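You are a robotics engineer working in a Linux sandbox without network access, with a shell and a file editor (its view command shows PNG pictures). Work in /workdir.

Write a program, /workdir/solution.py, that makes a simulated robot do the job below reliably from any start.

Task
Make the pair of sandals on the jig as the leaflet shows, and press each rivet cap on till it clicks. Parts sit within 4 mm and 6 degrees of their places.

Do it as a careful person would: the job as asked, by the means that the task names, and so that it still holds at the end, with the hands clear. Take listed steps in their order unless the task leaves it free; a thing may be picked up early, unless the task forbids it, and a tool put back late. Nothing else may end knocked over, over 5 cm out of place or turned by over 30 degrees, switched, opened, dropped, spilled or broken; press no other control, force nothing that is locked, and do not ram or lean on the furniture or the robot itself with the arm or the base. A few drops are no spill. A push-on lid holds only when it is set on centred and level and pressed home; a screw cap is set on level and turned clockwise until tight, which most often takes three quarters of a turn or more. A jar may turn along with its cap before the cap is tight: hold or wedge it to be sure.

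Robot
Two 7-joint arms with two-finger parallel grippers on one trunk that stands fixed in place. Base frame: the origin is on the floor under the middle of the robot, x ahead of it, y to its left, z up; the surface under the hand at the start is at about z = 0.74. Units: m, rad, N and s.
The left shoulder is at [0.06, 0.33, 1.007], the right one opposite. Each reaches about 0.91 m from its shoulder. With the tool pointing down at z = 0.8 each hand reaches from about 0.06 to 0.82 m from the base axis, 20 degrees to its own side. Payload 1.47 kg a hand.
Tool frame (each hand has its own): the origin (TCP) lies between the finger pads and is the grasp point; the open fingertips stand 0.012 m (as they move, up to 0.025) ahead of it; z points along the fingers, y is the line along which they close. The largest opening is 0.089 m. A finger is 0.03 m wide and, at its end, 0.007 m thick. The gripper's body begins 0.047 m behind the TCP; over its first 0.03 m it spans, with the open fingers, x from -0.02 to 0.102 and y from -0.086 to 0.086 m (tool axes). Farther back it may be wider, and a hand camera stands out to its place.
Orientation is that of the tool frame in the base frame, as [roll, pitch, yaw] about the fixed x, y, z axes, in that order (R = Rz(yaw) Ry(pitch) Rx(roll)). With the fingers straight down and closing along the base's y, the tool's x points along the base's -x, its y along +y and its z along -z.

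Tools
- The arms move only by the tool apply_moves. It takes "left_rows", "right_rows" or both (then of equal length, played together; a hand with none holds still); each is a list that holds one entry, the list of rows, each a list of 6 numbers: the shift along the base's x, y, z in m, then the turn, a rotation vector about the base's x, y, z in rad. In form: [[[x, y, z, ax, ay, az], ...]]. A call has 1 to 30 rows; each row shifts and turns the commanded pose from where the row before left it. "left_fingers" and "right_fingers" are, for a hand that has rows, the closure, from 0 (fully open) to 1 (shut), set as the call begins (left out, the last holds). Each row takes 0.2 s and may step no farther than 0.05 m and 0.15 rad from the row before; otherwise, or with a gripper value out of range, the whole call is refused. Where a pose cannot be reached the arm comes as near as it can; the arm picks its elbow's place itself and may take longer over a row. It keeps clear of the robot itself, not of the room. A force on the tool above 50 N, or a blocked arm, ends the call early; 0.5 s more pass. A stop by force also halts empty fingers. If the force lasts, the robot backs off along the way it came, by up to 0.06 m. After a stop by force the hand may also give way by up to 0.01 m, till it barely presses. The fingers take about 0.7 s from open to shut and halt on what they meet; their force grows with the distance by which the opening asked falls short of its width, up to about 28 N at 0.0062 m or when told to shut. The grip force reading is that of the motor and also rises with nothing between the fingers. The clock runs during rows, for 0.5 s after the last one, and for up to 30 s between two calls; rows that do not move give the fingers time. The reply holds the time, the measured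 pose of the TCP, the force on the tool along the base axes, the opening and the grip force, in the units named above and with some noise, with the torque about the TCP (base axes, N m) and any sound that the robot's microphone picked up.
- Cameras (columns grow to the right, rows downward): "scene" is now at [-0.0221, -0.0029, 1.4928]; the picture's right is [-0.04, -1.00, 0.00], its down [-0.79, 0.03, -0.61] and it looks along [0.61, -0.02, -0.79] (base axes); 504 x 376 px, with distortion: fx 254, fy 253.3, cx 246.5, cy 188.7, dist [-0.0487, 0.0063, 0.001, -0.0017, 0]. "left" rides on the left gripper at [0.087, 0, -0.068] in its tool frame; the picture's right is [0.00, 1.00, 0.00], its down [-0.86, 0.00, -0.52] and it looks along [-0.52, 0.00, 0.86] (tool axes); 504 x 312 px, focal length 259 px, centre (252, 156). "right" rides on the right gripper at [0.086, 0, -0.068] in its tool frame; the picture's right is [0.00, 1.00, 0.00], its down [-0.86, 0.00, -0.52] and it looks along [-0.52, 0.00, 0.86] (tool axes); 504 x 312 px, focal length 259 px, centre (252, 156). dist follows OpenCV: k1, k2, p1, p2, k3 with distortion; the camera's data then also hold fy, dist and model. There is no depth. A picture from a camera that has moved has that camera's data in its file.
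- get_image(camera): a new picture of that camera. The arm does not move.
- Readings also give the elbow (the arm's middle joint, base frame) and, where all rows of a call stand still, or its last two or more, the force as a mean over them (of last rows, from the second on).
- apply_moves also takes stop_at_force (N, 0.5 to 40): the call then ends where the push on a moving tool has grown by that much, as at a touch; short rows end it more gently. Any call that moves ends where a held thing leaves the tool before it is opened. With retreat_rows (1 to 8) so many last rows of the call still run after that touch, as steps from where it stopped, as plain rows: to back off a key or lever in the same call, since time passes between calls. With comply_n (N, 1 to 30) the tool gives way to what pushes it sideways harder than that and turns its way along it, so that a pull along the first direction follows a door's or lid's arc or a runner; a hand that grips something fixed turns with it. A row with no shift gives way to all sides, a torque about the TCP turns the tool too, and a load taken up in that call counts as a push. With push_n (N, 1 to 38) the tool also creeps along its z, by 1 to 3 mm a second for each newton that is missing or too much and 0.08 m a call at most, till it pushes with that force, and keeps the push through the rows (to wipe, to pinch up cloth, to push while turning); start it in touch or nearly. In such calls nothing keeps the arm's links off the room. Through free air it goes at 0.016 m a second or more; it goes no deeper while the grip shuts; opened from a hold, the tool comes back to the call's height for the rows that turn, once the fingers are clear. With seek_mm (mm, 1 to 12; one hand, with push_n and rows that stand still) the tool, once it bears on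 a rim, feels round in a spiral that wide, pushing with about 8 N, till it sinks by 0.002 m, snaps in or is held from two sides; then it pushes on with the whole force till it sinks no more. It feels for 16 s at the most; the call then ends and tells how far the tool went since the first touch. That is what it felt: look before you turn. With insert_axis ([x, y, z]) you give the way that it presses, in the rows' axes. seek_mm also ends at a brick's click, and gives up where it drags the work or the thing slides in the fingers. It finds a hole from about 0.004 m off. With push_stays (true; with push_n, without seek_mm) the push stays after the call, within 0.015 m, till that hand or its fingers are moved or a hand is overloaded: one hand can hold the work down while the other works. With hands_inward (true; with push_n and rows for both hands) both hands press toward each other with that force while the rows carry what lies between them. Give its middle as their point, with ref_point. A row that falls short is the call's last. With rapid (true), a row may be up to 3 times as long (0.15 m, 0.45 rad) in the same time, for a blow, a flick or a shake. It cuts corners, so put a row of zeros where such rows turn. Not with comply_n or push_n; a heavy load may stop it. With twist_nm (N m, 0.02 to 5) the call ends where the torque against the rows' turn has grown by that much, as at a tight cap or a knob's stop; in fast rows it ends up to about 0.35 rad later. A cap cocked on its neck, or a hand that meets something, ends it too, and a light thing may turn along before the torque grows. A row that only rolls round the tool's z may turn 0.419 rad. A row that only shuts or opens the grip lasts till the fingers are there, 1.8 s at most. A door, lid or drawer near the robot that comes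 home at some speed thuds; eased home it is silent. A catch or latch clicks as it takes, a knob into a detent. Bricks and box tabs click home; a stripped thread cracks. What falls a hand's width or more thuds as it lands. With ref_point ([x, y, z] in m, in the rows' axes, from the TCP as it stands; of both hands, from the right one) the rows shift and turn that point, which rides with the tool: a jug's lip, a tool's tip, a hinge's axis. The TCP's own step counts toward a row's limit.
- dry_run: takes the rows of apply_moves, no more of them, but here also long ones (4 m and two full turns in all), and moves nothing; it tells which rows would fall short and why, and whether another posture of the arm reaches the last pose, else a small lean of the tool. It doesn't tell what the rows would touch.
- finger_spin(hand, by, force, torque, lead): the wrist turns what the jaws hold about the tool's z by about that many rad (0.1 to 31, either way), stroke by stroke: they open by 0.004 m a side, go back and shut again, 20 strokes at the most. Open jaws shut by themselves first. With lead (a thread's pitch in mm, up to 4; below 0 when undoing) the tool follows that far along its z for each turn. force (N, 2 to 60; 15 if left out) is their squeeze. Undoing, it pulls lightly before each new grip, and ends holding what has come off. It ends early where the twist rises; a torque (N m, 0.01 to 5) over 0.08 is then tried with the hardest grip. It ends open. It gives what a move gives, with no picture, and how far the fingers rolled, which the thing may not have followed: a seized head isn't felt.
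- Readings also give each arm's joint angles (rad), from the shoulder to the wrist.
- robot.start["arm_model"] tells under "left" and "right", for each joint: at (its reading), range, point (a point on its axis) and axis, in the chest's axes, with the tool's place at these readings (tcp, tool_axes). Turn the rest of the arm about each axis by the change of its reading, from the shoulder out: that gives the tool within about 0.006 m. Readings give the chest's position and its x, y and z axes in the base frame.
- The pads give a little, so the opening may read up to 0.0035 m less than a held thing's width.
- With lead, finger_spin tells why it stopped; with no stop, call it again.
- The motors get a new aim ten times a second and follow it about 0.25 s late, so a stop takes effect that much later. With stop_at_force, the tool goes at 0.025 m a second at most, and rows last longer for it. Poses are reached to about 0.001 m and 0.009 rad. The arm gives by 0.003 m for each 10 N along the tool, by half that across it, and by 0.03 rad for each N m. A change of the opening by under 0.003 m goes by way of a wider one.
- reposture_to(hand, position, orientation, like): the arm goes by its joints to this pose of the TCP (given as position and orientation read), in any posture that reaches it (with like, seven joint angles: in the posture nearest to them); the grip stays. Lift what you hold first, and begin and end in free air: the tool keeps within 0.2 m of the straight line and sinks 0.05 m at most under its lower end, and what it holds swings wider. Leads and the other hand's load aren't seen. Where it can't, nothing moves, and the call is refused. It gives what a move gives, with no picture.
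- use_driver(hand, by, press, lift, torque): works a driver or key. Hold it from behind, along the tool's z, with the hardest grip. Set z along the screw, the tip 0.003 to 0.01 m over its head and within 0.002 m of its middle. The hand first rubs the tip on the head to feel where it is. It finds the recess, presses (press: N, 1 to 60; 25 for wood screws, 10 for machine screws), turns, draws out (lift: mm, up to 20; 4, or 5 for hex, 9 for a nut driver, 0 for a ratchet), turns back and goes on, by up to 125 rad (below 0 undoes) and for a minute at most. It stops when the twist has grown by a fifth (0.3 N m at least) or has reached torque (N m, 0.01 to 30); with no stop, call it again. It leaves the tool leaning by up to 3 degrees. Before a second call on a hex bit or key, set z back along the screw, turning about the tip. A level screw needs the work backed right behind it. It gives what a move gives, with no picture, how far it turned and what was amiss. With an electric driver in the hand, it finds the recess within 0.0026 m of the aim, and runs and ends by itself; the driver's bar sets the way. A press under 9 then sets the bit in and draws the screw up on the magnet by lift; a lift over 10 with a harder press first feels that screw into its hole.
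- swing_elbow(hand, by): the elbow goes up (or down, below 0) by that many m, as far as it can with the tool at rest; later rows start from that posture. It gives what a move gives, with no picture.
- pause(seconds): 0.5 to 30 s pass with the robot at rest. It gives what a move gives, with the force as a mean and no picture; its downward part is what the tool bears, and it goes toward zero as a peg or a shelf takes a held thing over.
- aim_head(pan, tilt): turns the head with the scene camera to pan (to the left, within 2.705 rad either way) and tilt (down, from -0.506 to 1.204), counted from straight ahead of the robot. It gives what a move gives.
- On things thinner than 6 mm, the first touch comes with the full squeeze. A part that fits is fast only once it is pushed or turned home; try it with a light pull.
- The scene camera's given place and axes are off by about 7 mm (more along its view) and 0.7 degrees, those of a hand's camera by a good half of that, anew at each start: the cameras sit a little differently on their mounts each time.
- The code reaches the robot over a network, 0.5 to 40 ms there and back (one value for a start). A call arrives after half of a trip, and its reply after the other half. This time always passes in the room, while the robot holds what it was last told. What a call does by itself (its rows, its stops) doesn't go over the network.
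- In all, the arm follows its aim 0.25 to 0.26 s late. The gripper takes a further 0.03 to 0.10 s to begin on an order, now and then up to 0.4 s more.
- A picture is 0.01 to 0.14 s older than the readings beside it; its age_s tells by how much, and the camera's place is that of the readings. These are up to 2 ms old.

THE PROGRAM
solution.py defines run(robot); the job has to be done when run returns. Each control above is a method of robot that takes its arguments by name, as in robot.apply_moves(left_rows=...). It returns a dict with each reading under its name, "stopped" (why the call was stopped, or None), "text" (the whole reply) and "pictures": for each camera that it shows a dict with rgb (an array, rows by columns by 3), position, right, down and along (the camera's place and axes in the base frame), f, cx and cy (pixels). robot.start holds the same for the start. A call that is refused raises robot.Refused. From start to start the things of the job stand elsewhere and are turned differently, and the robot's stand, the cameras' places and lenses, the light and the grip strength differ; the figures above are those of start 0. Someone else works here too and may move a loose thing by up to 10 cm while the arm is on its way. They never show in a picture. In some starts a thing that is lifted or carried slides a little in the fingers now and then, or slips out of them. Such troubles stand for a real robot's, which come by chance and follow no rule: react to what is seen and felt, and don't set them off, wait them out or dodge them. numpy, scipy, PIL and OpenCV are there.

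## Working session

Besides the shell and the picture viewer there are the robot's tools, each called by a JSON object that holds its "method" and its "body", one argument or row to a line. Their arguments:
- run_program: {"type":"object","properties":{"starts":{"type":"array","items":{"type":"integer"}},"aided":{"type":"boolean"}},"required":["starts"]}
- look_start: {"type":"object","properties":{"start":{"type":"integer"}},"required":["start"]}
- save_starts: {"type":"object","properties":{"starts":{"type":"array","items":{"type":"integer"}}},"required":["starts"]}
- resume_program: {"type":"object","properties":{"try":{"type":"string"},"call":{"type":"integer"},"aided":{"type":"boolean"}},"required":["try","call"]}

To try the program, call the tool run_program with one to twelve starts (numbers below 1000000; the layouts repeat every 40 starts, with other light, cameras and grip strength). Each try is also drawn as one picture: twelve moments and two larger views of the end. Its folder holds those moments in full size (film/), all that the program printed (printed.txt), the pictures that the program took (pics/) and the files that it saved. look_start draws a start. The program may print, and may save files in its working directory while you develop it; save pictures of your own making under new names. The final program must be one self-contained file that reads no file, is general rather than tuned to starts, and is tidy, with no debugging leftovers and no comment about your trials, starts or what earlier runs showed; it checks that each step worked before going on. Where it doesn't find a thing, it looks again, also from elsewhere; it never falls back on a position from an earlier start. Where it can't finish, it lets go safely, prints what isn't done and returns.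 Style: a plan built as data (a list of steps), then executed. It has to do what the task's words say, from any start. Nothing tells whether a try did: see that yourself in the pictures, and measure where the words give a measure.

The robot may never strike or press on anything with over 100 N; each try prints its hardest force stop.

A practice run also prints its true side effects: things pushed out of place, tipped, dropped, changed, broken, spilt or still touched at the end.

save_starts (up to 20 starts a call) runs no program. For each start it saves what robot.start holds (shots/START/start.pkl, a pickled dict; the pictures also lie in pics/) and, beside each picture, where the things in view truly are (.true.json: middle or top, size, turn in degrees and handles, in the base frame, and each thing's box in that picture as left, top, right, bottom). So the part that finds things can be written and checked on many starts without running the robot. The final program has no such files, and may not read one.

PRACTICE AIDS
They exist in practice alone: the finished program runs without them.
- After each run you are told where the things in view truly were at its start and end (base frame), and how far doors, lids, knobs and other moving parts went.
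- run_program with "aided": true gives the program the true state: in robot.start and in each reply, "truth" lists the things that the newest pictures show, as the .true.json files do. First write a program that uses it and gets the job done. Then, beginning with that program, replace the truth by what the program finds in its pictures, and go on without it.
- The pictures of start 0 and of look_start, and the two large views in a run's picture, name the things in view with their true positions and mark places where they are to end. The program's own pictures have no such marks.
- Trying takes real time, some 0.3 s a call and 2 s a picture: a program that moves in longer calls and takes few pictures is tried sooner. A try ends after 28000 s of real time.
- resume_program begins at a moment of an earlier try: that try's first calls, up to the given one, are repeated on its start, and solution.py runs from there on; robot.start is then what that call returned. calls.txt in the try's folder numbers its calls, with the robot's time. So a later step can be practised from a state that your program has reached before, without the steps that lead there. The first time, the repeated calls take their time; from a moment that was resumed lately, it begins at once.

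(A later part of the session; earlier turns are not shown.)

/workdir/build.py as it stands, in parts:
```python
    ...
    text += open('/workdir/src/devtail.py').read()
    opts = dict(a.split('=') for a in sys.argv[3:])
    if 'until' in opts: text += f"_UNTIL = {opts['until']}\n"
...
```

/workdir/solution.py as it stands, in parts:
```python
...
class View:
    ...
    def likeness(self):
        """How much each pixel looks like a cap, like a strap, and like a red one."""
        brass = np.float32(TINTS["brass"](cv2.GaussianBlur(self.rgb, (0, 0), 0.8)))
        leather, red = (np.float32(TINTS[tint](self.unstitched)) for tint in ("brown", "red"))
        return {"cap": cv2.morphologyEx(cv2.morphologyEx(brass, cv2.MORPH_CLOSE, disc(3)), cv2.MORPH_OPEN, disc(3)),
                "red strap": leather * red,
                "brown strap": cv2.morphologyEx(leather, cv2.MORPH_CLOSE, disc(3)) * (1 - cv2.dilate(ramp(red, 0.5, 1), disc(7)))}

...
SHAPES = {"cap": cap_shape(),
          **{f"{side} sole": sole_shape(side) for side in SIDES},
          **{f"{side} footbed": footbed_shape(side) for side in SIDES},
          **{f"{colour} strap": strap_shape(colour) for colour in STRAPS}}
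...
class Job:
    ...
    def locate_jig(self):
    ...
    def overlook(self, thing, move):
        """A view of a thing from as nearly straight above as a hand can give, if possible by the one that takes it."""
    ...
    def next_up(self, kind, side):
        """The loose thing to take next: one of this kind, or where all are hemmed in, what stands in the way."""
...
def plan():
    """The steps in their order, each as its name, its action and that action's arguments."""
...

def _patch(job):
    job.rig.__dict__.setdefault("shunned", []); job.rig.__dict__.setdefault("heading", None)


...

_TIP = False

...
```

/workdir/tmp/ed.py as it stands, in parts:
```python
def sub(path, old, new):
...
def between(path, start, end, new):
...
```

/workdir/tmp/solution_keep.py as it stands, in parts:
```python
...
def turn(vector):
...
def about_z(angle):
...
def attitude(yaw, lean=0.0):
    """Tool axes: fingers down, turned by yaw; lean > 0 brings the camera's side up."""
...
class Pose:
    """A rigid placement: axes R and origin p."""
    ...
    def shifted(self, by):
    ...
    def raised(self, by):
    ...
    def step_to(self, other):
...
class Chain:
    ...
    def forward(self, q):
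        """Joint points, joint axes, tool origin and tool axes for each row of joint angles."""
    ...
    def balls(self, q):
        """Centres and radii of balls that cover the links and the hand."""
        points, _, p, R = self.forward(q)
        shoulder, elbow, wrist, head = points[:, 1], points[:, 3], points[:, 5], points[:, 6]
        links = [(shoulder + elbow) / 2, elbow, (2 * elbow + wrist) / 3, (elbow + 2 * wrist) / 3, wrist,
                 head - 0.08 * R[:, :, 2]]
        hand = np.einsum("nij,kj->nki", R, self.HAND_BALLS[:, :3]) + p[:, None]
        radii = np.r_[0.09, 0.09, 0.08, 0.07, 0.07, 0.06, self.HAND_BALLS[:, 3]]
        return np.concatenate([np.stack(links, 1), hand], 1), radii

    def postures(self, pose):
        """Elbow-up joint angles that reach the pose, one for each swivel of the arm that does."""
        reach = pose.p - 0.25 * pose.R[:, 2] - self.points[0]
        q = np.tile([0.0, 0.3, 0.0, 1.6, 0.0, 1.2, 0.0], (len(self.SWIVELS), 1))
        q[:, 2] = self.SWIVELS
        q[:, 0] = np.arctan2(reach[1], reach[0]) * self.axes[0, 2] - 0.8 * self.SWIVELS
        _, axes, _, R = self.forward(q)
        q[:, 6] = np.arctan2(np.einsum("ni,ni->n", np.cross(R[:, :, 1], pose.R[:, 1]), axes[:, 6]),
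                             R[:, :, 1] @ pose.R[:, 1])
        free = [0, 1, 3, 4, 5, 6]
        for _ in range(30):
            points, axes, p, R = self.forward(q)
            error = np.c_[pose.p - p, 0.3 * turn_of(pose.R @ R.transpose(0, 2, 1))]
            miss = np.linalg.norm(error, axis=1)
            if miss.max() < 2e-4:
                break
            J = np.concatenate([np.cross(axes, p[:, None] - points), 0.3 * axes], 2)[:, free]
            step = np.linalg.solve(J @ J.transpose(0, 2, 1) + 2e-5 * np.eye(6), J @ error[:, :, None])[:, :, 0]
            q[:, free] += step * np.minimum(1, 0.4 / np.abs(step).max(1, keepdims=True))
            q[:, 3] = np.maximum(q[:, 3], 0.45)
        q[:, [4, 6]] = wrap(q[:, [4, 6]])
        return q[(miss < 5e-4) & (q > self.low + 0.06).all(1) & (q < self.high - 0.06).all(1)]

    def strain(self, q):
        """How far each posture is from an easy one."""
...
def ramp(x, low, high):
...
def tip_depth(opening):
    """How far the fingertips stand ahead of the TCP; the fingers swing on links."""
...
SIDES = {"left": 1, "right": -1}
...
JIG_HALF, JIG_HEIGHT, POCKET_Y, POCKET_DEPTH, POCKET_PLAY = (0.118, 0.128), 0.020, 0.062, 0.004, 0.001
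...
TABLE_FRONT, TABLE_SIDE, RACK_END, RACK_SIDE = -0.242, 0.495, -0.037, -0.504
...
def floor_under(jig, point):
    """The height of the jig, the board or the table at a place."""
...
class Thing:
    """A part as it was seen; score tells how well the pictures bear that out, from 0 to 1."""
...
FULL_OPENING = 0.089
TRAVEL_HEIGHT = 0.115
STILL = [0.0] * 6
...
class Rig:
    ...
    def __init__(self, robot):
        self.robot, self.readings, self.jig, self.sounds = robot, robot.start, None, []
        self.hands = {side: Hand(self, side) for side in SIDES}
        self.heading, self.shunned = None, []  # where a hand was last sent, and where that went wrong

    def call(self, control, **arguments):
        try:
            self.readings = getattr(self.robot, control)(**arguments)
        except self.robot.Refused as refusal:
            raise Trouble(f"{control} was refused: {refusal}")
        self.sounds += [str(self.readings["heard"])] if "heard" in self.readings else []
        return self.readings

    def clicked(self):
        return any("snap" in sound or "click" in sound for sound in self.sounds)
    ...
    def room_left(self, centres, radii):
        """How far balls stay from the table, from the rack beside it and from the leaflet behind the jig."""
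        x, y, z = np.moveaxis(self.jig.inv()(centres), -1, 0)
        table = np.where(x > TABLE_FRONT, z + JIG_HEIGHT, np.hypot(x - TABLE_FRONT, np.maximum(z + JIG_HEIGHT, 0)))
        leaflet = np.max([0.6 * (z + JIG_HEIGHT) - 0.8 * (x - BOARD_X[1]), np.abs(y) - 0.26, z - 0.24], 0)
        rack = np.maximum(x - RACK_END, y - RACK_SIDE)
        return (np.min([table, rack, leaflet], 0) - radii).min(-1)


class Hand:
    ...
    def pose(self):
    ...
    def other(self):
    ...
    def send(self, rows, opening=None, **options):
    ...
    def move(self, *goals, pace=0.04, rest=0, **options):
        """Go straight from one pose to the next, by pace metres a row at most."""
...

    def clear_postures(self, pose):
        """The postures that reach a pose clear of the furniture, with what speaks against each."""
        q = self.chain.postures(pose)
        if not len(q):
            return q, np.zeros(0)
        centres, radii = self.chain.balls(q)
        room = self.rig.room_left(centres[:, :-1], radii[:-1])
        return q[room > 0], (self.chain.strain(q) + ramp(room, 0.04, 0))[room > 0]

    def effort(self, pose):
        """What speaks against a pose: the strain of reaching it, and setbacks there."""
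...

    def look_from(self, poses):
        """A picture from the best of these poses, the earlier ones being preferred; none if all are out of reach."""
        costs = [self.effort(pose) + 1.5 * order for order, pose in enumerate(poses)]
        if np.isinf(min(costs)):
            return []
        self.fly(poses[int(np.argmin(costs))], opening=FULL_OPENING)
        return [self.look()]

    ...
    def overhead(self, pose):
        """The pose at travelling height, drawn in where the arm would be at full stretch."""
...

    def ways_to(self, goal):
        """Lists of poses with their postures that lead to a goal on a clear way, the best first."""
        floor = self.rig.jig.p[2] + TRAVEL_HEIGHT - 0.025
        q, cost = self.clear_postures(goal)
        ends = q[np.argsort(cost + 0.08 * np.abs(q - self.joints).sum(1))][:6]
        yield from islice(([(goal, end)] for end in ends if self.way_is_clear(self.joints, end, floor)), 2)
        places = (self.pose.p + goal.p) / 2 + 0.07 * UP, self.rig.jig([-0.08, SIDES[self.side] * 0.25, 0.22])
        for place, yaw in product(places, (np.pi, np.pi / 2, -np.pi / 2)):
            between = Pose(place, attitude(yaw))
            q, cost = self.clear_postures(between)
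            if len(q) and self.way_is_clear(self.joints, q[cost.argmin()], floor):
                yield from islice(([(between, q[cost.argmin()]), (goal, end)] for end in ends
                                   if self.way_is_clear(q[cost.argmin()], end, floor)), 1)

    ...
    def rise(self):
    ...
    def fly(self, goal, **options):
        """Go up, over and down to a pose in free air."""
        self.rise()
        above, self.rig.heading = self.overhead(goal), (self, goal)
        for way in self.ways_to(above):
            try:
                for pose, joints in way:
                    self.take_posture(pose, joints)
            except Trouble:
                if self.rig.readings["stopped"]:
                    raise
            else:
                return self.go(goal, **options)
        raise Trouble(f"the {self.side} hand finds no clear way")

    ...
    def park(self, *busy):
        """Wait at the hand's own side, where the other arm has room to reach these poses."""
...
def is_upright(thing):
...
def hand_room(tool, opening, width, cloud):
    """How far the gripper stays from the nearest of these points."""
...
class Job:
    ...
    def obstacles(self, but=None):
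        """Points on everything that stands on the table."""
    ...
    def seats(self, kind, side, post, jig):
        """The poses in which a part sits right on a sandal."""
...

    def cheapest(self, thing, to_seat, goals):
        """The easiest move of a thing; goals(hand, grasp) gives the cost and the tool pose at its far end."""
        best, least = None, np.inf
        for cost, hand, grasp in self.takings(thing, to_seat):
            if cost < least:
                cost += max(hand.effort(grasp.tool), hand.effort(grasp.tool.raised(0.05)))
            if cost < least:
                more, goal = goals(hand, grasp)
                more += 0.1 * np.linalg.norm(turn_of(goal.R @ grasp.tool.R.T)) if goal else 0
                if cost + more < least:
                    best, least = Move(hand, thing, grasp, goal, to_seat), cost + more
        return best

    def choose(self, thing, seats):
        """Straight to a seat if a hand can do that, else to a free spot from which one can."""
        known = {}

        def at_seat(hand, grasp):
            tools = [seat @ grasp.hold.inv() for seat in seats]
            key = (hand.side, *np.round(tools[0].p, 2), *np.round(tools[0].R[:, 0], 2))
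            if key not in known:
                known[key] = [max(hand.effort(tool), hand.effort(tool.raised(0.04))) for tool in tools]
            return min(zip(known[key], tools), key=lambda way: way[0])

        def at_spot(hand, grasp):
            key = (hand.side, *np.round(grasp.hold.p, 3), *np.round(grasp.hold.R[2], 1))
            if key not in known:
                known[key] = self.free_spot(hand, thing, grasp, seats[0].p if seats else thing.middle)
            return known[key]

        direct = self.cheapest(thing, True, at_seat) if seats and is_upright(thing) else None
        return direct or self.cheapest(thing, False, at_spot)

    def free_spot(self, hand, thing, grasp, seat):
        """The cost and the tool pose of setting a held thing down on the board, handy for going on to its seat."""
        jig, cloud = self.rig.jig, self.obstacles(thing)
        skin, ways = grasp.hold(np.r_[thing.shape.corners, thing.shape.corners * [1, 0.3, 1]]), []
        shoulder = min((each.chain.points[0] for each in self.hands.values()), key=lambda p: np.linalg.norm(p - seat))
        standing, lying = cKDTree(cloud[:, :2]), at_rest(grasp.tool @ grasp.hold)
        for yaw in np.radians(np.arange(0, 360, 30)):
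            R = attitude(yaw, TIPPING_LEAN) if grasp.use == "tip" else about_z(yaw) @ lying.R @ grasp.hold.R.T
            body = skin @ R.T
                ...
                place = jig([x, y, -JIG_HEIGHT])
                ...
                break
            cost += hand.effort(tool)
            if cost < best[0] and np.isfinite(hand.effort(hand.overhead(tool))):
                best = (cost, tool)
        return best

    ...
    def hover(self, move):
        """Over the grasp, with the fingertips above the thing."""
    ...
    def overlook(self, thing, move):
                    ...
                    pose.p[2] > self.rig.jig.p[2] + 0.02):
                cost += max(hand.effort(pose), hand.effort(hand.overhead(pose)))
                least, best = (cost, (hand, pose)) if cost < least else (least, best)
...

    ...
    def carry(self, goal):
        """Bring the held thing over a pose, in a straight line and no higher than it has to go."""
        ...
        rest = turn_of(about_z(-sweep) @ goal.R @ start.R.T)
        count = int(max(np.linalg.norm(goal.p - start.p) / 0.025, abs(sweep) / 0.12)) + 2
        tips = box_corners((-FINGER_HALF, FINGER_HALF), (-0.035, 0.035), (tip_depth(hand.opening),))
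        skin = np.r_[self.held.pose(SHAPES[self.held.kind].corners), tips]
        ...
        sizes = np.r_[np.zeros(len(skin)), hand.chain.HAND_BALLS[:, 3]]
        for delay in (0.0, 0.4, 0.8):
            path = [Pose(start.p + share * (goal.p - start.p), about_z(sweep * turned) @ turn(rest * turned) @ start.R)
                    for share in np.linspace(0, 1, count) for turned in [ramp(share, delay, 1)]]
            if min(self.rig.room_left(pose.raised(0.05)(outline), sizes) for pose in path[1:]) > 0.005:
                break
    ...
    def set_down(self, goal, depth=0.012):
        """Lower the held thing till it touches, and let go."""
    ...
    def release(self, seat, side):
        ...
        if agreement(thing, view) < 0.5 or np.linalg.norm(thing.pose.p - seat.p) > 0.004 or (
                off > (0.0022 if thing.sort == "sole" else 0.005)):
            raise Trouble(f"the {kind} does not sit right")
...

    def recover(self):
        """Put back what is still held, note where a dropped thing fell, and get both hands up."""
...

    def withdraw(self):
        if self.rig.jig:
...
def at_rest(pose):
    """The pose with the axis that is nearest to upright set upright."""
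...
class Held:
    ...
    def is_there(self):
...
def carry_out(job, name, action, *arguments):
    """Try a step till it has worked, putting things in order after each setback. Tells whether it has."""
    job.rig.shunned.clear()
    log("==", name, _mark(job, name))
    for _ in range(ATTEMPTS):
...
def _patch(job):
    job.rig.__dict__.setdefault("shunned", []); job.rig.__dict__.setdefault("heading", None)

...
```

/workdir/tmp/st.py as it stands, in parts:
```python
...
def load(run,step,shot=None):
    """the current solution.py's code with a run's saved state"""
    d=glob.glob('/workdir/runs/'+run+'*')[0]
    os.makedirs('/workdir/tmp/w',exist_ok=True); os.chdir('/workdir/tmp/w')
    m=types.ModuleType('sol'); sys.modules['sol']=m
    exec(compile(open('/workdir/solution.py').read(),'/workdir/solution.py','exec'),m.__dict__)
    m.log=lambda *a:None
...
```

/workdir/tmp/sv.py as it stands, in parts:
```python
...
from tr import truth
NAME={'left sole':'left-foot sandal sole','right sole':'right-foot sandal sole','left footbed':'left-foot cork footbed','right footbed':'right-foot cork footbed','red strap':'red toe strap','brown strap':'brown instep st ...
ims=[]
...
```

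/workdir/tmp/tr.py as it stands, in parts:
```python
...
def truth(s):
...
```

```bash
cd /workdir && cat > tmp/e.py <<'E'
from ed import *
sub('kin','''        points, _, p, R = self.forward(q)
        shoulder, elbow, wrist, head = points[:, 1], points[:, 3], points[:, 5], points[:, 6]
        links = [(shoulder + elbow) / 2, elbow, (2 * elbow + wrist) / 3, (elbow + 2 * wrist) / 3, wrist,
                 head - 0.08 * R[:, :, 2]]
''','''        points, axes, p, R = self.forward(q)
        shoulder, elbow, wrist, head = points[:, 1], points[:, 3], points[:, 5], points[:, 6]
        bulge = -0.04 * axes[:, 5]  # the forearm meets the wrist from one side
        links = [(shoulder + elbow) / 2, elbow, (2 * elbow + wrist) / 3, (elbow + 2 * wrist) / 3,
                 (elbow + 4 * wrist) / 5 + bulge, wrist + bulge, wrist, head - 0.08 * R[:, :, 2]]
''')
sub('kin','0.08, 0.07, 0.07, 0.06, self.HAND','0.08, 0.07, 0.052, 0.057, 0.07, 0.06, self.HAND')
sub('arm','''        self.heading, self.shunned = None, []  # where a hand was last sent, and where that went wrong
''','''        self.heading, self.shunned = None, []  # where a hand was last sent, and where that went wrong
        self.berth = 0.0  # more room for the rack, once an arm has touched something
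''')
sub('arm','''if "heard" in self.readings else []
''','''if "heard" in self.readings else []
        if "blocked" in (self.readings["stopped"] or ""):
            self.berth = min(self.berth + 0.012, 0.036)
''')
sub('arm','rack = np.maximum(x - RACK_END, y - RACK_SIDE)','rack = np.maximum(x - RACK_END, y - RACK_SIDE) - self.berth')
sub('job','''    job.rig.shunned.clear()
''','''    job.rig.shunned, job.rig.berth = [], 0.0
''')
sub('job','''        count = int(max(np.linalg.norm(goal.p - start.p) / 0.025, abs(sweep) / 0.12)) + 2
''','''        strides, turns = np.linalg.norm(goal.p - start.p) / 0.025, abs(sweep) / 0.12
''')
sub('job','''        for delay in (0.0, 0.4, 0.8):
            path = [Pose(start.p + share * (goal.p - start.p), about_z(sweep * turned) @ turn(rest * turned) @ start.R)
                    for share in np.linspace(0, 1, count) for turned in [ramp(share, delay, 1)]]
''','''        for delay in (0.2, 0.0, 0.5, 0.8):  # the turn begins once the thing is away from the table's edge and the rack
            shares = np.r_[np.linspace(0, delay, int(np.ceil(delay * strides)), endpoint=False),
                           np.linspace(delay, 1, int(max((1 - delay) * strides, turns)) + 2)]
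            path = [Pose(start.p + share * (goal.p - start.p), about_z(sweep * turned) @ turn(rest * turned) @ start.R)
                    for share, turned in zip(shares, ramp(shares, delay, 1))]
''')
sub('job','(0.0022 if thing.sort == "sole"','(0.003 if thing.sort == "sole"')
between('job','    def recover(self):','    def withdraw(self):','''    def empty_hand(self, hand):
        """A cap that slips can get caught in the fingers' links. Open them close over the middle of the board."""
        cloud, jig = self.obstacles(), self.rig.jig
        spots = [Pose(jig([x, SIDES[hand.side] * y, tip_depth(0) - JIG_HEIGHT + 0.015]), attitude(yaw))
                 for x, y, yaw in product((-0.03, 0.03, -0.09), (0.25, 0.2, 0.3), (np.pi, np.pi / 2, -np.pi / 2))]
        spot = min(spots, key=lambda spot: hand.effort(spot) + np.linalg.norm(hand.aim.step_to(spot)[3:]) + 10 * ramp(
            hand_room(spot, FULL_OPENING, 0, cloud), 0.03, 0) + 10 * np.linalg.norm(spot.p - spots[0].p))
        hand.other.park(spot)
        hand.fly(spot)
        for opening in np.linspace(0, FULL_OPENING, 5)[1:]:
            hand.send([STILL] * 2, opening=opening)

    def recover(self):
        """Put back what is still held, note where a dropped thing fell, and get both hands up."""
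        held = self.held
        if self.rig.heading and (not held or held.is_there()):
            self.rig.shunned.append(self.rig.heading)
        if held and held.is_there():
            with suppress(Trouble):
                self.carry(held.move.grasp.tool)
                self.set_down(held.move.grasp.tool)
        if self.held and held.is_there():
            with suppress(Trouble):
                self.set_down(held.hand.aim, depth=0.2)
        lost, self.held = self.held, None
        if lost and lost.kind == "cap":
            self.empty_hand(lost.hand)
        elif lost:
            back = (lost.move.grasp.tool.p - lost.hand.pose.p) * [1, 1, 0]
            back *= min(1, 0.09 / max(np.linalg.norm(back), 0.01))  # a slip is noticed a moment late
            fallen = Thing(lost.kind, at_rest(lost.hand.pose @ lost.pose).shifted(back))
            self.loose.append(Thing(lost.kind, fallen.pose.raised(
                floor_under(self.rig.jig, fallen.middle) - fallen.cloud[:, 2].min())))
        for hand in self.hands.values() if self.rig.jig else ():
            hand.rise()

''')
sub('devtail','job.rig.__dict__.setdefault("heading", None)','job.rig.__dict__.setdefault("heading", None); job.rig.__dict__.setdefault("berth", 0.0)')
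E
cat tmp/ed.py; python3 tmp/e.py && python3 build.py grip,job dev && cat > tmp/t2.py <<'E'
from st import *
m,job=load('021_start56',7)
t=[t for t in job.loose if t.kind=='right footbed'][0]
for b in (0,0.012,0.024):
    job.rig.berth=b
    mv=job.choose(t,job.seats(t.kind,'right',None,job.rig.jig))
    q,c=mv.hand.clear_postures(job.hand_over(mv) if hasattr(job,'hand_over') else job.hover(mv))
    print(b,mv.to_seat,np.round(mv.grasp.tool.p,3),mv.grasp.use,np.round(q[c.argmin()],2),c.min(), job.rig.room_left(*mv.hand.chain.balls(q[[c.argmin()]])))
E
python3 tmp/t2.py
```

```text
def sub(path, old, new):
    path='/workdir/src/'+path if '/' not in path else path
    s = open(path).read()
    assert s.count(old) == 1, (path, old[:60], s.count(old))
    open(path, 'w').write(s.replace(old, new))
def between(path, start, end, new):
    path='/workdir/src/'+path if '/' not in path else path
    s = open(path).read()
    i = s.index(start); j = s.index(end, i) if end else len(s)
    open(path, 'w').write(s[:i] + new + s[j:])
[0.43994466 0.05553405 0.769015  ] [-3.05433 -2.02458 -3.05433 -0.05236 -3.05433 -1.65806 -3.05433] [3.05433 2.05949 3.05433 3.15905 3.05433 3.10669 3.05433]
[-0.11 -0.17  0.    2.47 -0.    0.84 -0.61] elbow [-0.377 -0.386  0.535] wrist [-0.073 -0.419  0.363] axis6 [ 0.11  0.99 -0.  ] axis4 [0.11 0.99 0.  ]
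[-0.12 -0.18  0.    2.49 -0.    0.84 -0.62] elbow [-0.382 -0.386  0.535] wrist [-0.078 -0.422  0.363] axis6 [ 0.12  0.99 -0.  ] axis4 [0.12 0.99 0.  ]
[-0.1  -0.15  0.    2.46 -0.    0.84 -0.6 ] elbow [-0.373 -0.387  0.535] wrist [-0.068 -0.417  0.364] axis6 [ 0.1   0.99 -0.  ] axis4 [0.1  0.99 0.  ]
[-0.08 -0.18  0.    2.49 -0.    0.84 -0.58] elbow [-0.381 -0.386  0.535] wrist [-0.076 -0.41   0.363] axis6 [ 0.08  1.   -0.  ] axis4 [0.08 1.   0.  ]
[ 0.36638546  0.93046308 -0.00039998] [-0.54247986  0.8400688  -0.0001    ] [ 0.87179 -0.45536 -0.6264   2.24868 -0.2721   1.28107 -2.76687] [ 0.48189 -0.01134  0.09198  1.94726  0.00105  1.20567 -2.56825]Traceback (most recent call last):
  File "/workdir/tmp/e.py", line 2, in <module>
    sub('kin','''        points, _, p, R = self.forward(q)
    ~~~^^^^^^^^^^^^^^^^^^^^^^^^^^^^^^^^^^^^^^^^^^^^^^^^^^^
            shoulder, elbow, wrist, head = points[:, 1], points[:, 3], points[:, 5], points[:, 6]
            ^^^^^^^^^^^^^^^^^^^^^^^^^^^^^^^^^^^^^^^^^^^^^^^^^^^^^^^^^^^^^^^^^^^^^^^^^^^^^^^^^^^^^
    ...<6 lines>...
                     (elbow + 4 * wrist) / 5 + bulge, wrist + bulge, wrist, head - 0.08 * R[:, :, 2]]
                     ^^^^^^^^^^^^^^^^^^^^^^^^^^^^^^^^^^^^^^^^^^^^^^^^^^^^^^^^^^^^^^^^^^^^^^^^^^^^^^^^
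    ''')
    ^^^^
  File "/workdir/tmp/ed.py", line 3, in sub
    s = open(path).read()
        ~~~~^^^^^^
FileNotFoundError: [Errno 2] No such file or directory: '/workdir/src/kin'
```

```bash
cd /workdir && sed -i "s|path='/workdir/src/'+path if '/' not in path else path|path='/workdir/src/'+path.removesuffix('.py')+'.py' if '/' not in path else path|" tmp/ed.py && python3 tmp/e.py && python3 build.py grip,job dev && cat > tmp/t2.py <<'E'
from st import *
m,job=load('021_start56',7)
t=[t for t in job.loose if t.kind=='right footbed'][0]
for b in (0,0.012,0.024):
    job.rig.berth=b
    mv=job.choose(t,job.seats(t.kind,'right',None,job.rig.jig))
    q,c=mv.hand.clear_postures(job.hover(mv))
    print(b,mv.to_seat,np.round(mv.grasp.tool.p,3),mv.grasp.use,np.round(q[c.argmin()],2),c.min(), job.rig.room_left(*mv.hand.chain.balls(q[[c.argmin()]])))
E
python3 tmp/t2.py
```

```text
1845 lines
0 True [ 0.44  -0.382  0.777] fit [ 1.51  0.09 -1.6   2.62 -0.03  0.45 -2.18] 2.270809580210193 [0.00037013]Traceback (most recent call last):
  File "/workdir/tmp/t2.py", line 8, in <module>
    print(b,mv.to_seat,np.round(mv.grasp.tool.p,3),mv.grasp.use,np.round(q[c.argmin()],2),c.min(), job.rig.room_left(*mv.hand.chain.balls(q[[c.argmin()]])))
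                                                                           ~~~~~~~~^^
ValueError: attempt to get argmin of an empty sequence
```

```bash
cd /workdir && cat > tmp/e.py <<'E'
from ed import *
sub('arm','(self.chain.strain(q) + ramp(room, 0.04, 0))[room > 0]','(self.chain.strain(q) + ramp(room, 0.04, 0) + 5 * ramp(room, 0.012, 0))[room > 0]')
sub('job','''                cost += max(hand.effort(grasp.tool), hand.effort(grasp.tool.raised(0.05)))
            if cost < least:
''','''                effort = max(hand.effort(grasp.tool), hand.effort(hand.overhead(grasp.tool)))
                cost += effort if effort < most_effort else np.inf
            if cost < least:
''')
sub('job','def cheapest(self, thing, to_seat, goals):','def cheapest(self, thing, to_seat, goals, most_effort=np.inf):')
sub('job','''        direct = self.cheapest(thing, True, at_seat) if seats and is_upright(thing) else None
        return direct or self.cheapest(thing, False, at_spot)
''','''        for most_effort in (4.0, np.inf):
            direct = self.cheapest(thing, True, at_seat, most_effort) if seats and is_upright(thing) else None
            move = direct or self.cheapest(thing, False, at_spot, most_effort)
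            if move:
                return move
''')
E
python3 tmp/e.py && python3 build.py grip,job dev && cat > tmp/t2.py <<'E'
from st import *
m,job=load('021_start56',7)
t=[t for t in job.loose if t.kind=='right footbed'][0]
for b in (0,0.012,0.024):
    job.rig.berth=b; t0=time.time()
    mv=job.choose(t,job.seats(t.kind,'right',None,job.rig.jig))
    q,c=mv.hand.clear_postures(job.hover(mv))
    print(b,mv.hand.side,mv.to_seat,np.round(mv.grasp.tool.p,3),mv.grasp.use,np.round(q[c.argmin()],2),c.min(), job.rig.room_left(*mv.hand.chain.balls(q[[c.argmin()]])),np.round(mv.goal.p,3),time.time()-t0)
E
python3 tmp/t2.py
```

```text
1849 lines
0 right True [ 0.44  -0.382  0.777] fit [ 1.51  0.09 -1.6   2.62 -0.03  0.45 -2.18] 7.1165904565871205 [0.00037013] [ 0.379 -0.006  0.803] 0.5857179164886475
0.012 right False [ 0.41  -0.326  0.773] shift [-0.18 -0.06  0.2   2.68  0.01  0.52  1.03] 0.670623213627653 [0.01397542] [ 0.437 -0.22   0.772] 5.557161569595337
0.024 right False [ 0.432 -0.265  0.777] shift [-1.41 -0.08  1.6   2.57  0.14  0.57 -0.48] 1.7508171917341677 [0.0212492] [ 0.462 -0.158  0.776] 8.431740522384644
```

```bash
cd /workdir && cat > tmp/t2.py <<'E'
from st import *
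m,job=load('021_start56',7)
t=[t for t in job.loose if t.kind=='right footbed'][0]
mv=job.choose(t,job.seats(t.kind,'right',None,job.rig.jig)); h=mv.hand
print(np.round(mv.grasp.tool.R,2))
for p in (mv.grasp.tool,job.hover(mv),h.overhead(mv.grasp.tool)):
    q=h.chain.postures(p); c,r=h.chain.balls(q); room=job.rig.room_left(c[:,:-1],r[:-1])
    print(p.p)
    for a,b,cc in list(zip(q,room,c))[::2]: print('  ',np.round(a,2),round(b,3),'elbow',np.round(cc[1],2),'wrist',np.round(cc[6],3))
E
python3 tmp/t2.py
```

```text
[[-0.52  0.85  0.06]
 [ 0.85  0.52 -0.11]
 [-0.13 -0.   -0.99]]
[ 0.43979746 -0.38232288  0.77653775]
   [ 1.42  0.74 -1.4   2.54  1.08  0.71 -2.95] 0.014 elbow [ 0.14 -0.14  1.22] wrist [ 0.374 -0.3    1.012]
   [ 0.93  0.15 -1.    2.63  0.06  0.36 -2.23] 0.005 elbow [ 0.14 -0.3   1.29] wrist [ 0.349 -0.347  1.016]
   [ 0.5   0.1  -0.6   2.63 -0.14  0.36 -2.09] -0.006 elbow [ 0.14 -0.32  1.29] wrist [ 0.348 -0.358  1.017]
   [ 0.08  0.08 -0.2   2.63 -0.24  0.37 -2.02] -0.012 elbow [ 0.14 -0.33  1.29] wrist [ 0.349 -0.363  1.017]
   [-0.33  0.08  0.2   2.62 -0.32  0.38 -1.96] -0.016 elbow [ 0.13 -0.34  1.29] wrist [ 0.349 -0.368  1.018]
   [-0.74  0.1   0.6   2.62 -0.41  0.4  -1.89] -0.02 elbow [ 0.13 -0.36  1.29] wrist [ 0.35  -0.373  1.019]
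   [-1.16  0.16  1.    2.6  -0.58  0.43 -1.76] -0.028 elbow [ 0.13 -0.38  1.29] wrist [ 0.353 -0.382  1.02 ]
   [-1.57  0.61  1.4   2.53 -1.14  0.77 -1.39] -0.146 elbow [ 0.11 -0.5   1.24] wrist [ 0.368 -0.406  1.023]
[ 0.43979746 -0.38232288  0.80181139]
   [ 1.51  0.09 -1.6   2.62 -0.03  0.45 -2.18] 0.0 elbow [ 0.11 -0.31  1.3 ] wrist [ 0.348 -0.351  1.041]
   [ 1.09 -0.01 -1.2   2.62 -0.24  0.46 -2.02] -0.011 elbow [ 0.11 -0.34  1.3 ] wrist [ 0.349 -0.363  1.043]
   [ 0.69 -0.   -0.8   2.62 -0.23  0.46 -2.02] -0.011 elbow [ 0.11 -0.34  1.3 ] wrist [ 0.349 -0.363  1.043]
   [ 0.29 -0.   -0.4   2.62 -0.23  0.46 -2.03] -0.011 elbow [ 0.11 -0.34  1.3 ] wrist [ 0.349 -0.363  1.043]
   [-0.11 -0.    0.    2.62 -0.23  0.46 -2.03] -0.011 elbow [ 0.11 -0.34  1.3 ] wrist [ 0.349 -0.362  1.043]
   [-0.51 -0.    0.4   2.62 -0.23  0.46 -2.03] -0.011 elbow [ 0.11 -0.34  1.3 ] wrist [ 0.349 -0.362  1.043]
   [-0.91 -0.    0.8   2.62 -0.22  0.46 -2.03] -0.011 elbow [ 0.11 -0.33  1.3 ] wrist [ 0.349 -0.362  1.043]
   [-1.31 -0.01  1.2   2.62 -0.22  0.46 -2.04] -0.01 elbow [ 0.11 -0.33  1.3 ] wrist [ 0.349 -0.362  1.043]
   [-1.72  0.04  1.6   2.62 -0.3   0.47 -1.97] -0.015 elbow [ 0.11 -0.35  1.3 ] wrist [ 0.349 -0.367  1.043]
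[ 0.43979746 -0.38232288  0.884015  ]
   [ 1.17 -0.61 -1.2   2.49 -0.82  1.01 -1.59] -0.13 elbow [ 0.05 -0.49  1.26] wrist [ 0.358 -0.393  1.129]
   [ 0.71 -0.3  -0.8   2.53 -0.45  0.81 -1.87] -0.035 elbow [ 0.04 -0.39  1.3 ] wrist [ 0.351 -0.374  1.126]
   [ 0.31 -0.23 -0.4   2.54 -0.28  0.76 -2.  ] -0.013 elbow [ 0.05 -0.36  1.3 ] wrist [ 0.349 -0.364  1.125]
   [-0.09 -0.22  0.    2.55 -0.15  0.74 -2.1 ] -0.005 elbow [ 0.05 -0.33  1.3 ] wrist [ 0.348 -0.357  1.124]
   [-0.49 -0.24  0.4   2.55 -0.02  0.73 -2.21] 0.003 elbow [ 0.05 -0.3   1.3 ] wrist [ 0.349 -0.349  1.123]
   [-0.89 -0.31  0.8   2.55  0.18  0.74 -2.35] 0.014 elbow [ 0.06 -0.26  1.3 ] wrist [ 0.351 -0.338  1.122]
   [-1.32 -0.59  1.2   2.52  0.6   0.86 -2.67] 0.014 elbow [ 0.07 -0.18  1.26] wrist [ 0.36  -0.316  1.12 ]
```

```bash
cd /workdir && grep -n "effort(\|postures(" src/*.py | grep -v "job[01]" | cut -c1-170 && cat > tmp/e.py <<'E'
from ed import *
sub('kin','"""Elbow-up joint angles that reach the pose, one for each swivel of the arm that does."""','"""Elbow-up joint angles for a pose, one row for each swivel of the arm, and which rows reach it."""')
sub('kin','return q[(miss < 5e-4) & (q > self.low + 0.06).all(1) & (q < self.high - 0.06).all(1)]','return q, (miss < 5e-4) & (q > self.low + 0.06).all(1) & (q < self.high - 0.06).all(1)')
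between('arm','    def clear_postures(self, pose):','    def look_from','''    def clear_postures(self, *poses):
        """The postures at the first pose whose swivel is clear of the furniture at all, with what speaks against each."""
        cost = np.zeros(len(self.chain.SWIVELS))
        for pose in poses[::-1]:
            q, reached = self.chain.postures(pose)
            centres, radii = self.chain.balls(q)
            room = self.rig.room_left(centres[:, :-1], radii[:-1])
            here = self.chain.strain(q) + ramp(room, 0.04, 0) + 5 * ramp(room, 0.012, 0)
            cost = np.maximum(cost, np.where(reached & (room > 0), here, np.inf))
            if np.isinf(cost).all():
                break
        return q[np.isfinite(cost)], cost[np.isfinite(cost)]

    def effort(self, pose, *further):
        """What speaks against a pose: the strain of coming down to it, and setbacks there."""
        steps = [pose.step_to(bad) for hand, bad in self.rig.shunned if hand is self]
        setbacks = sum(np.linalg.norm(step[:3]) < 0.04 and np.linalg.norm(step[3:]) < 0.5 for step in steps)
        return self.clear_postures(self.overhead(pose), *further, pose)[1].min(initial=np.inf) + 2 * setbacks

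''')
sub('arm','''    def ways_to(self, goal):
        """Lists of poses with their postures that lead to a goal on a clear way, the best first."""
        floor = self.rig.jig.p[2] + TRAVEL_HEIGHT - 0.025
        q, cost = self.clear_postures(goal)
''','''    def ways_over(self, pose):
        """Lists of poses with their postures that lead over a pose on a clear way, the best first."""
        goal, floor = self.overhead(pose), self.rig.jig.p[2] + TRAVEL_HEIGHT - 0.025
        q, cost = self.clear_postures(goal, pose)
''')
sub('arm','''        above, self.rig.heading = self.overhead(goal), (self, goal)
        for way in self.ways_to(above):''','''        self.rig.heading = self, goal
        for way in self.ways_over(goal):''')
sub('job','effort = max(hand.effort(grasp.tool), hand.effort(hand.overhead(grasp.tool)))','effort = hand.effort(grasp.tool)')
sub('job','[max(hand.effort(tool), hand.effort(tool.raised(0.04))) for tool in tools]','[hand.effort(tool, tool.raised(0.04)) for tool in tools]')
sub('job','''            cost += hand.effort(tool)
            if cost < best[0] and np.isfinite(hand.effort(hand.overhead(tool))):
                best = (cost, tool)
''','''            best = min(best, (cost + hand.effort(tool), tool), key=lambda way: way[0])
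''')
sub('job','cost += max(hand.effort(pose), hand.effort(hand.overhead(pose)))','cost += hand.effort(pose)')
E
python3 tmp/e.py && python3 build.py grip,job dev && cat > tmp/t2.py <<'E'
from st import *
m,job=load('021_start56',7)
t=[t for t in job.loose if t.kind=='right footbed'][0]
for b in (0,0.012,0.024):
    job.rig.berth=b; t0=time.time()
    mv=job.choose(t,job.seats(t.kind,'right',None,job.rig.jig))
    q,c=mv.hand.clear_postures(job.hover(mv))
    print(b,mv.hand.side,mv.to_seat,np.round(mv.grasp.tool.p,3),mv.grasp.use,np.round(q[c.argmin()],2),c.min(), job.rig.room_left(*mv.hand.chain.balls(q[[c.argmin()]])),np.round(mv.goal.p,3),time.time()-t0)
E
python3 tmp/t2.py; ls tmp/*.py; ls shots | wc -l
```

```text
src/arm.py:122:    def clear_postures(self, pose):
src/arm.py:124:        q = self.chain.postures(pose)
src/arm.py:131:    def effort(self, pose):
src/arm.py:135:        return self.clear_postures(pose)[1].min(initial=np.inf) + 2 * setbacks
src/arm.py:139:        costs = [self.effort(pose) + 1.5 * order for order, pose in enumerate(poses)]
src/arm.py:166:        q, cost = self.clear_postures(goal)
src/arm.py:172:            q, cost = self.clear_postures(between)
src/arm.py:207:            q, cost = self.clear_postures(goal)
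src/arm.py:215:        others = [q[np.argsort(cost)[:3]] for pose in busy for q, cost in [self.other.clear_postures(pose)]]
src/arm.py:224:            q, cost = self.clear_postures(Pose(place, attitude(np.pi)))
src/job.py:144:                effort = max(hand.effort(grasp.tool), hand.effort(hand.overhead(grasp.tool)))
src/job.py:161:                known[key] = [max(hand.effort(tool), hand.effort(tool.raised(0.04))) for tool in tools]
src/job.py:198:            cost += hand.effort(tool)
src/job.py:199:            if cost < best[0] and np.isfinite(hand.effort(hand.overhead(tool))):
src/job.py:225:                cost += max(hand.effort(pose), hand.effort(hand.overhead(pose)))
src/job.py:297:        q, cost = hand.clear_postures(goal.raised(0.04))
src/job.py:476:        spot = min(spots, key=lambda spot: hand.effort(spot) + np.linalg.norm(hand.aim.step_to(spot)[3:]) + 10 * ramp(
src/kin.py:109:    def postures(self, pose):
1851 lines
0 right False [ 0.41  -0.326  0.773] shift [-0.18 -0.06  0.2   2.68  0.01  0.52  1.03] 0.3706232136276531 [0.02597542] [ 0.437 -0.22   0.772] 4.700483798980713
0.012 right False [ 0.41  -0.326  0.773] shift [-0.18 -0.06  0.2   2.68  0.01  0.52  1.03] 0.670623213627653 [0.01397542] [ 0.437 -0.22   0.772] 6.679063558578491
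0.024 left False [ 0.432 -0.265  0.777] shift [ 1.01  1.03  0.    0.93  0.    1.17 -1.59] 1.0272407912865904e-06 [0.04090115] [ 0.425 -0.156  0.776] 7.7209649085998535
tmp/base0.py
tmp/base1.py
tmp/cal0.py
tmp/cal1.py
tmp/col.py
tmp/dev.py
tmp/e.py
tmp/ed.py
tmp/geo1.py
tmp/geo2.py
tmp/geo3.py
tmp/geo4.py
tmp/geo5.py
tmp/mont.py
tmp/solution_keep.py
tmp/st.py
tmp/sv.py
tmp/t.py
tmp/t1.py
tmp/t2.py
tmp/t3.py
tmp/t4.py
tmp/t5.py
tmp/t6.py
tmp/t7.py
tmp/tr.py
tmp/tri.py
40
```

```bash
cd /workdir && grep -l "choose" tmp/*.py; cat tmp/tr.py; nproc; for f in $(grep -l "choose" tmp/t[3-7].py tmp/t.py); do echo "## $f"; cat $f; done | head -90
```

```text
tmp/solution_keep.py
tmp/t2.py
tmp/t7.py
import json,collections
import numpy as np
def truth(s):
    out=[]
    for c in ('scene','left','right'):
        for t in json.load(open(f'/workdir/shots/{s}/pics/000_{c}.true.json'))['things']:
            if not any(o['name']==t['name'] and o['centre']==t['centre'] for o in out): out.append(t)
    return out
if __name__=='__main__':
    by=collections.defaultdict(list)
    for s in range(40):
        T=truth(s)
        if len(T)!=16: print(s,len(T),collections.Counter(t['name'] for t in T))
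        for t in T: by[t['name']].append((s,t))
    for n,l in by.items():
        c=np.array([t['centre'] for s,t in l])
        print(n,len(l),c.min(0),c.max(0),set(tuple(t['size']) for s,t in l))
        if 'cap' in n:
            print([(s,t['tilt'],t['centre']) for s,t in l if t['tilt']>0])
        elif 'strap' in n:
            print([(s,t['tilt'],t['centre'],t['yaw']) for s,t in l if t['tilt']>0 or t['centre'][0]>0.56 or t['centre'][0]<0.40])
        else: print([(s,t['centre'][0],t['centre'][1],t['yaw'])+((t['tilt'],) if t['tilt'] else ()) for s,t in l])
2
## tmp/t7.py
from st import *
m,job=load('017',18); globals().update(m.__dict__)
L=job.hands['left']; R=job.hands['right']
print([(t.kind,t.middle.round(3)) for t in job.loose])
thing=max(job.loose,key=lambda t:-t.middle[1])
mv=job.choose(thing,job.seats('cap','right',2,job.rig.jig)); print(mv and (mv.hand.side,mv.grasp.tool.p))
for c,h,g in job.takings(thing,True)[:200:8]: print(round(c,2),h.side,round(g.tool.yaw,1),round(h.effort(g.tool),2))
```

```bash
cd /workdir && cat > tmp/plan40.py <<'E'
import sys,types,pickle,time,os
import numpy as np
from tr import truth
os.makedirs('/workdir/tmp/w',exist_ok=True); os.chdir('/workdir/tmp/w')
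m=types.ModuleType('sol'); sys.modules['sol']=m
exec(compile(open('/workdir/solution.py').read(),'/workdir/solution.py','exec'),m.__dict__); m.log=lambda *a:None
N={'left-foot sandal sole':'left sole','right-foot sandal sole':'right sole','left-foot cork footbed':'left footbed','right-foot cork footbed':'right footbed','red toe strap':'red strap','brown instep strap':'brown strap','rivet cap':'cap'}
class Looked(Exception): pass
def one(s):
    st=pickle.load(open(f'/workdir/shots/{s}/start.pkl','rb'))
    job=m.Job(types.SimpleNamespace(start=st)); T=truth(s)
    soles=[t for t in T if 'sandal sole' in t['name']]
    j=[t for t in T if 'jig' in t['name']]
    job.rig.jig=jig=m.Pose(np.r_[j[0]['centre'][:2],0.769]) if j else None
    if jig is None: job.locate_jig(); jig=job.rig.jig
    for t in T:
        if t['name'] not in N: continue
        k=N[t['name']]; R=m.about_z(np.radians(t['yaw']+90))
        if t['tilt']>135: R=R@m.DOWN
        elif t['tilt']>45: R=R@m.turn([0,np.pi/2,0])
        sh=m.SHAPES[k]; p=m.Pose(np.array(t['centre'])-R@sh.middle,R)
        p=p.raised(m.floor_under(jig,np.array(t['centre']))-p(sh.corners)[:,2].min())
        job.loose.append(m.Thing(k,p))
    out=[]; t0=time.time()
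    for h in job.hands.values():
        h.park=lambda *a:None; h.look=lambda:None
        def fly(p,h=h,**k): h.aim=p
        h.fly=fly
    for name,act,*a in m.plan():
        if act is not m.Job.fit: continue
        kind,side,post=(a+[None])[:3]; note=''
        for _ in range(5):
            try:
                thing=job.next_up(kind,side)
                seats=job.seats(kind,side,post,jig) if thing.kind==kind else []
                mv=job.choose(thing,seats); job.overlook(thing,mv); mv=job.choose(thing,seats)
            except m.Trouble as e: note+=f' !{e}'; break
            if mv is None: note+=f' !none for {thing.kind} at {np.round(thing.middle-jig.p,3)}'; job.loose.remove(thing); break
            job.loose.remove(thing); e1,e2=mv.hand.effort(mv.grasp.tool),mv.hand.effort(mv.goal)
            if max(e1,e2)>2.5: note+=f' effort({e1:.1f},{e2:.1f})'
            new=m.Thing(thing.kind,mv.goal@mv.grasp.hold); mv.hand.aim=mv.goal.raised(0.03)
            if mv.to_seat: job.built[kind,side,post]=new; break
            new=m.Thing(thing.kind,m.at_rest(new.pose)); job.loose.append(new)
            note+=f' {mv.hand.side[0]}-{mv.grasp.use}'+(f'({thing.kind})' if thing.kind!=kind else '')+(f'c{mv.grasp.cost:.0f}' if mv.grasp.use=='shift' and mv.grasp.cost>3 else '')
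        else: note+=' !loop'
        if note: out.append(f'{kind.replace("right ","r").replace("left ","l")}:{note}')
    print(s,np.round(jig.p[:2],2),f'{time.time()-t0:.0f}s',' | '.join(out),flush=True)
for s in sys.argv[1:]: one(int(s))
E
timeout 300 python3 tmp/plan40.py 16 0
```

```text
16 [0.44 0.06] 13s rfootbed: r-shift | cap: !no cap is to be seen | cap: !no cap is to be seen | cap: !no cap is to be seen | cap: !no cap is to be seen | cap: !no cap is to be seen | cap: !no cap is to be seen
0 [ 0.64 -0.  ] 28s cap: r-shiftc8 l-tip
```

```bash
cd /workdir && cp solution.py tmp/sol_plan.py && sed -i "s|open('/workdir/solution.py').read(),'/workdir/solution.py'|open('/workdir/tmp/sol_plan.py').read(),'sol_plan'|" tmp/plan40.py && (nice python3 tmp/plan40.py $(seq 1 39) > tmp/plan40.txt 2>&1 &) ; cat > tmp/e.py <<'E'
from ed import *
sub('devtail','''        _patch(job)
''','''        _patch(job)
    exec(_PRE)
''')
sub('devtail','_TIP = False','_TIP, _PRE = False, ""')
sub('/workdir/build.py',"opts = dict(a.split('=') for a in sys.argv[3:])","opts = dict(a.split('=', 1) for a in sys.argv[3:])\n    if 'pre' in opts: text += f\"_PRE = {opts['pre']!r}\\n\"")
E
python3 tmp/e.py; grep "^==" runs/021_start46/log.txt | tail -4; python3 build.py grip,job dev run=021_start46 step=17 until=18 'pre=job.loose[:]=[t for t in job.loose if t.middle[1]>-0.22]
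for h in job.hands.values(): h.aim=h.pose
job.empty_hand(job.hands["right"])'
```

```text
== cap 1 of the right sandal (step 16, call 398, cpu 90)
== cap 2 of the right sandal (step 17, call 424, cpu 92)
== cap 3 of the right sandal (step 18, call 462, cpu 98)
== cap 4 of the right sandal (step 19, call 560, cpu 144)
resume 021_start46 call 424
1855 lines
```

{"method": "resume_program", "body": {
  "try": "021_start46",
  "call": 440
}}

```text
start 46: the program ran to its end; ended at 700 s after 51 calls; force stops 0; side effects: none; picture: runs/025_start46/film.png
truly, at the start (base frame, m): left-foot sandal sole middle [0.65, 0.21, 0.764], turned -90.0 degrees; left-foot cork footbed middle [0.7, 0.389, 0.754], turned -165.0 degrees; red toe strap middle [0.489, 0.424, 0.76], turned -75.0 degrees; brown instep strap middle [0.469, 0.247, 0.772], turned -154.0 degrees; right-foot sandal sole middle [0.65, -0.2, 0.764], turned -90.0 degrees; right-foot cork footbed middle [0.666, -0.424, 0.751], turned -75.0 degrees; red toe strap middle [0.467, -0.32, 0.763], turned 15.0 degrees; brown instep strap middle [0.476, -0.209, 0.772], turned -114.0 degrees; rivet cap middle [0.5, 0.051, 0.754], turned -163.0 degrees; rivet cap middle [0.427, -0.246, 0.745], turned 176.0 degrees; rivet cap middle [0.53, 0.33, 0.754], turned 4.0 degrees; rivet cap middle [0.446, 0.136, 0.754], turned -177.0 degrees; rivet cap middle [0.493, 0.315, 0.754], turned 14.0 degrees; rivet cap middle [0.422, -0.04, 0.745], turned -154.0 degrees; rivet cap middle [0.718, -0.324, 0.754], turned 98.0 degrees; rivet cap middle [0.407, -0.19, 0.745], turned -179.0 degrees
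truly, at the end (base frame, m): left-foot sandal sole middle [0.641, 0.068, 0.78], turned -90.0 degrees; left-foot cork footbed middle [0.641, 0.067, 0.782], turned -90.0 degrees; red toe strap middle [0.684, 0.069, 0.801], turned -90.0 degrees; brown instep strap middle [0.61, 0.068, 0.81], turned -90.0 degrees; right-foot sandal sole middle [0.641, -0.057, 0.78], turned -90.0 degrees; right-foot cork footbed middle [0.641, -0.056, 0.782], turned -90.0 degrees; red toe strap middle [0.683, -0.057, 0.801], turned -90.0 degrees; brown instep strap middle [0.61, -0.058, 0.81], turned -89.0 degrees; rivet cap middle [0.61, 0.029, 0.795], turned -71.0 degrees; rivet cap middle [0.684, -0.1, 0.795], turned -100.0 degrees; rivet cap middle [0.61, 0.105, 0.795], turned -176.0 degrees; rivet cap middle [0.684, 0.025, 0.795], turned 20.0 degrees; rivet cap middle [0.422, -0.04, 0.745], turned -154.0 degrees; rivet cap middle [0.683, -0.014, 0.795], turned 120.0 degrees; sandal jig middle [0.64, 0.005, 0.759], turned -90.0 degrees; sandal making board middle [0.605, 0.005, 0.744], turned -90.0 degrees
Both sandals are made.
```

```bash
cd /workdir && grep -v "pic v" runs/025*/log.txt | cut -c1-200 | head -16; ./L 025 | tail -22
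```

```text
   t635.7 apply r n1 p[ 0.6836 -0.1067  0.8823] w0.0126 f[-0.3 -0.8 -0.6] q[ 0.8  0.9 -0.8  1.2  0.6  1.3  1.6]   
   t637.2 repos r n0 p[ 0.6097 -0.2457  0.8837] w0.0126 f[ 0.9 -0.2  1. ] q[ 0.3  0.4 -0.2  1.8  0.1  1.   1.7]   
   t638.6 apply r n4 p[ 0.6105 -0.2465  0.7882] w0.0126 f[-0.4  1.1 -0.3] q[ 0.3  0.5 -0.2  1.9  0.1  0.7  1.6]   
   t639.7 apply r n2 p[ 0.6105 -0.2464  0.7882] w0.0218 f[-0.2 -0.1  0.2] q[ 0.3  0.5 -0.2  1.9  0.1  0.7  1.6] {'right_fingers': 0.75}  
   t640.8 apply r n2 p[ 0.6105 -0.2464  0.7882] w0.0440 f[0.3 0.3 0.5] q[ 0.3  0.5 -0.2  1.9  0.1  0.7  1.6] {'right_fingers': 0.5}  
   t641.9 apply r n2 p[ 0.6105 -0.2464  0.7882] w0.0666 f[ 0.1 -0.4 -0.5] q[ 0.3  0.5 -0.2  1.9  0.1  0.7  1.6] {'right_fingers': 0.25}  
   t643.0 apply r n2 p[ 0.6105 -0.2464  0.7882] w0.0888 f[ 1.  -0.6  0.4] q[ 0.3  0.5 -0.2  1.9  0.1  0.7  1.6] {'right_fingers': 0.0}  
== cap 2 of the right sandal (step 17, call 431, cpu 2)
   t644.1 apply r n3 p[ 0.6097 -0.2485  0.8848] w0.0888 f[ 0.3  0.1 -0.9] q[ 0.3  0.4 -0.2  1.8  0.1  1.   1.7]   
   t646.5 repos r n0 p[ 0.6397 -0.142   1.0031] w0.0888 f[ 0.5 -0.3  0.1] q[ 0.4  0.3  0.   1.7 -0.3  1.   0.9]   
   t647.4 apply r n2 p[ 0.6398 -0.1419  1.0034] w0.0888 f[ 0.4 -0.1  0.4] q[ 0.4  0.3  0.   1.7 -0.3  1.   0.9] {'right_fingers': 0.0}  
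   t649.0 repos r n0 p[ 0.5289 -0.2064  1.0036] w0.0888 f[ 0.7 -0.5 -0.1] q[ 0.3 -0.1 -0.   2.1 -0.2  1.   0.8]   
   t649.9 apply r n2 p[ 0.5299 -0.2063  1.0038] w0.0888 f[ 0.3 -0.6  0.6] q[ 0.3 -0.1 -0.   2.1 -0.2  1.   0.8] {'right_fingers': 0.0}  
   t651.2 repos r n0 p[ 0.5295 -0.0464  1.0032] w0.0888 f[ 0.6 -0.5  0.1] q[ 0.6  0.2  0.   1.8 -0.2  1.1  1.1]   
   t652.9 apply r n2 p[ 0.5299 -0.0459  1.0046] w0.0888 f[ 0.4 -0.3  1.3] q[ 0.6  0.2  0.   1.8 -0.2  1.1  1.1] {'right_fingers': 0.0}  
   t656.8 repos r n0 p[ 0.2995 -0.3658  1.0083] w0.0888 f[ 0.3 -0.3 -0.3] q[-0.1 -0.8 -0.   2.6 -0.   1.4 -0.1]   
== cap 2 of the right sandal (step 17, call 431, cpu 2)
survey [('cap', 0.79, [0.407, -0.191, 0.743], 0), ('cap', 0.73, [0.61, -0.239, 0.753], 0), ('cap', 0.68, [0.42, -0.039, 0.738], 0)]
      bore [ 0.01 -0.01  1.  ] [array([], dtype=float64), array([-0.48])]
   seen cap 0.92 [ 0.6097 -0.2386  0.7526] tilt 0  None
      bore [-0.01 -0.01  1.  ] [array([], dtype=float64), array([-0.49, -0.26])]
   seen cap 0.85 [ 0.6103 -0.2388  0.7526] tilt 0 confirmed [0.91, 0.95]
move right cap seat [ 0.682 -0.109  0.817]
   held cap 1.0 [-0.6  0.  -1.9 -0.   2.7  0. ] [-9.1  0.  22.4]
   held cap 1.0 [-0.2  0.   0.2 -0.   4.8  0. ] [-9.3  0.1 22.6]
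   jig [-0.3  0.3 -0.   0.  -0.   0.3] 1.0
   held cap 0.99 [-0.   0.  -0.1  0.  -0.   0. ] [-9.3  0.1 22.5]
   jig [ 0.   0.4 -0.   0.  -0.   0.7] 1.0
   inserted [-0.9  0. ] [ 0.5  0.4  1.4  1.   0.2 -1.1]
   pressed [ 0.6  0.5  0.3  2.  -5.8 -1.2] ['snap']
END [] 699.5 cpu 8
```

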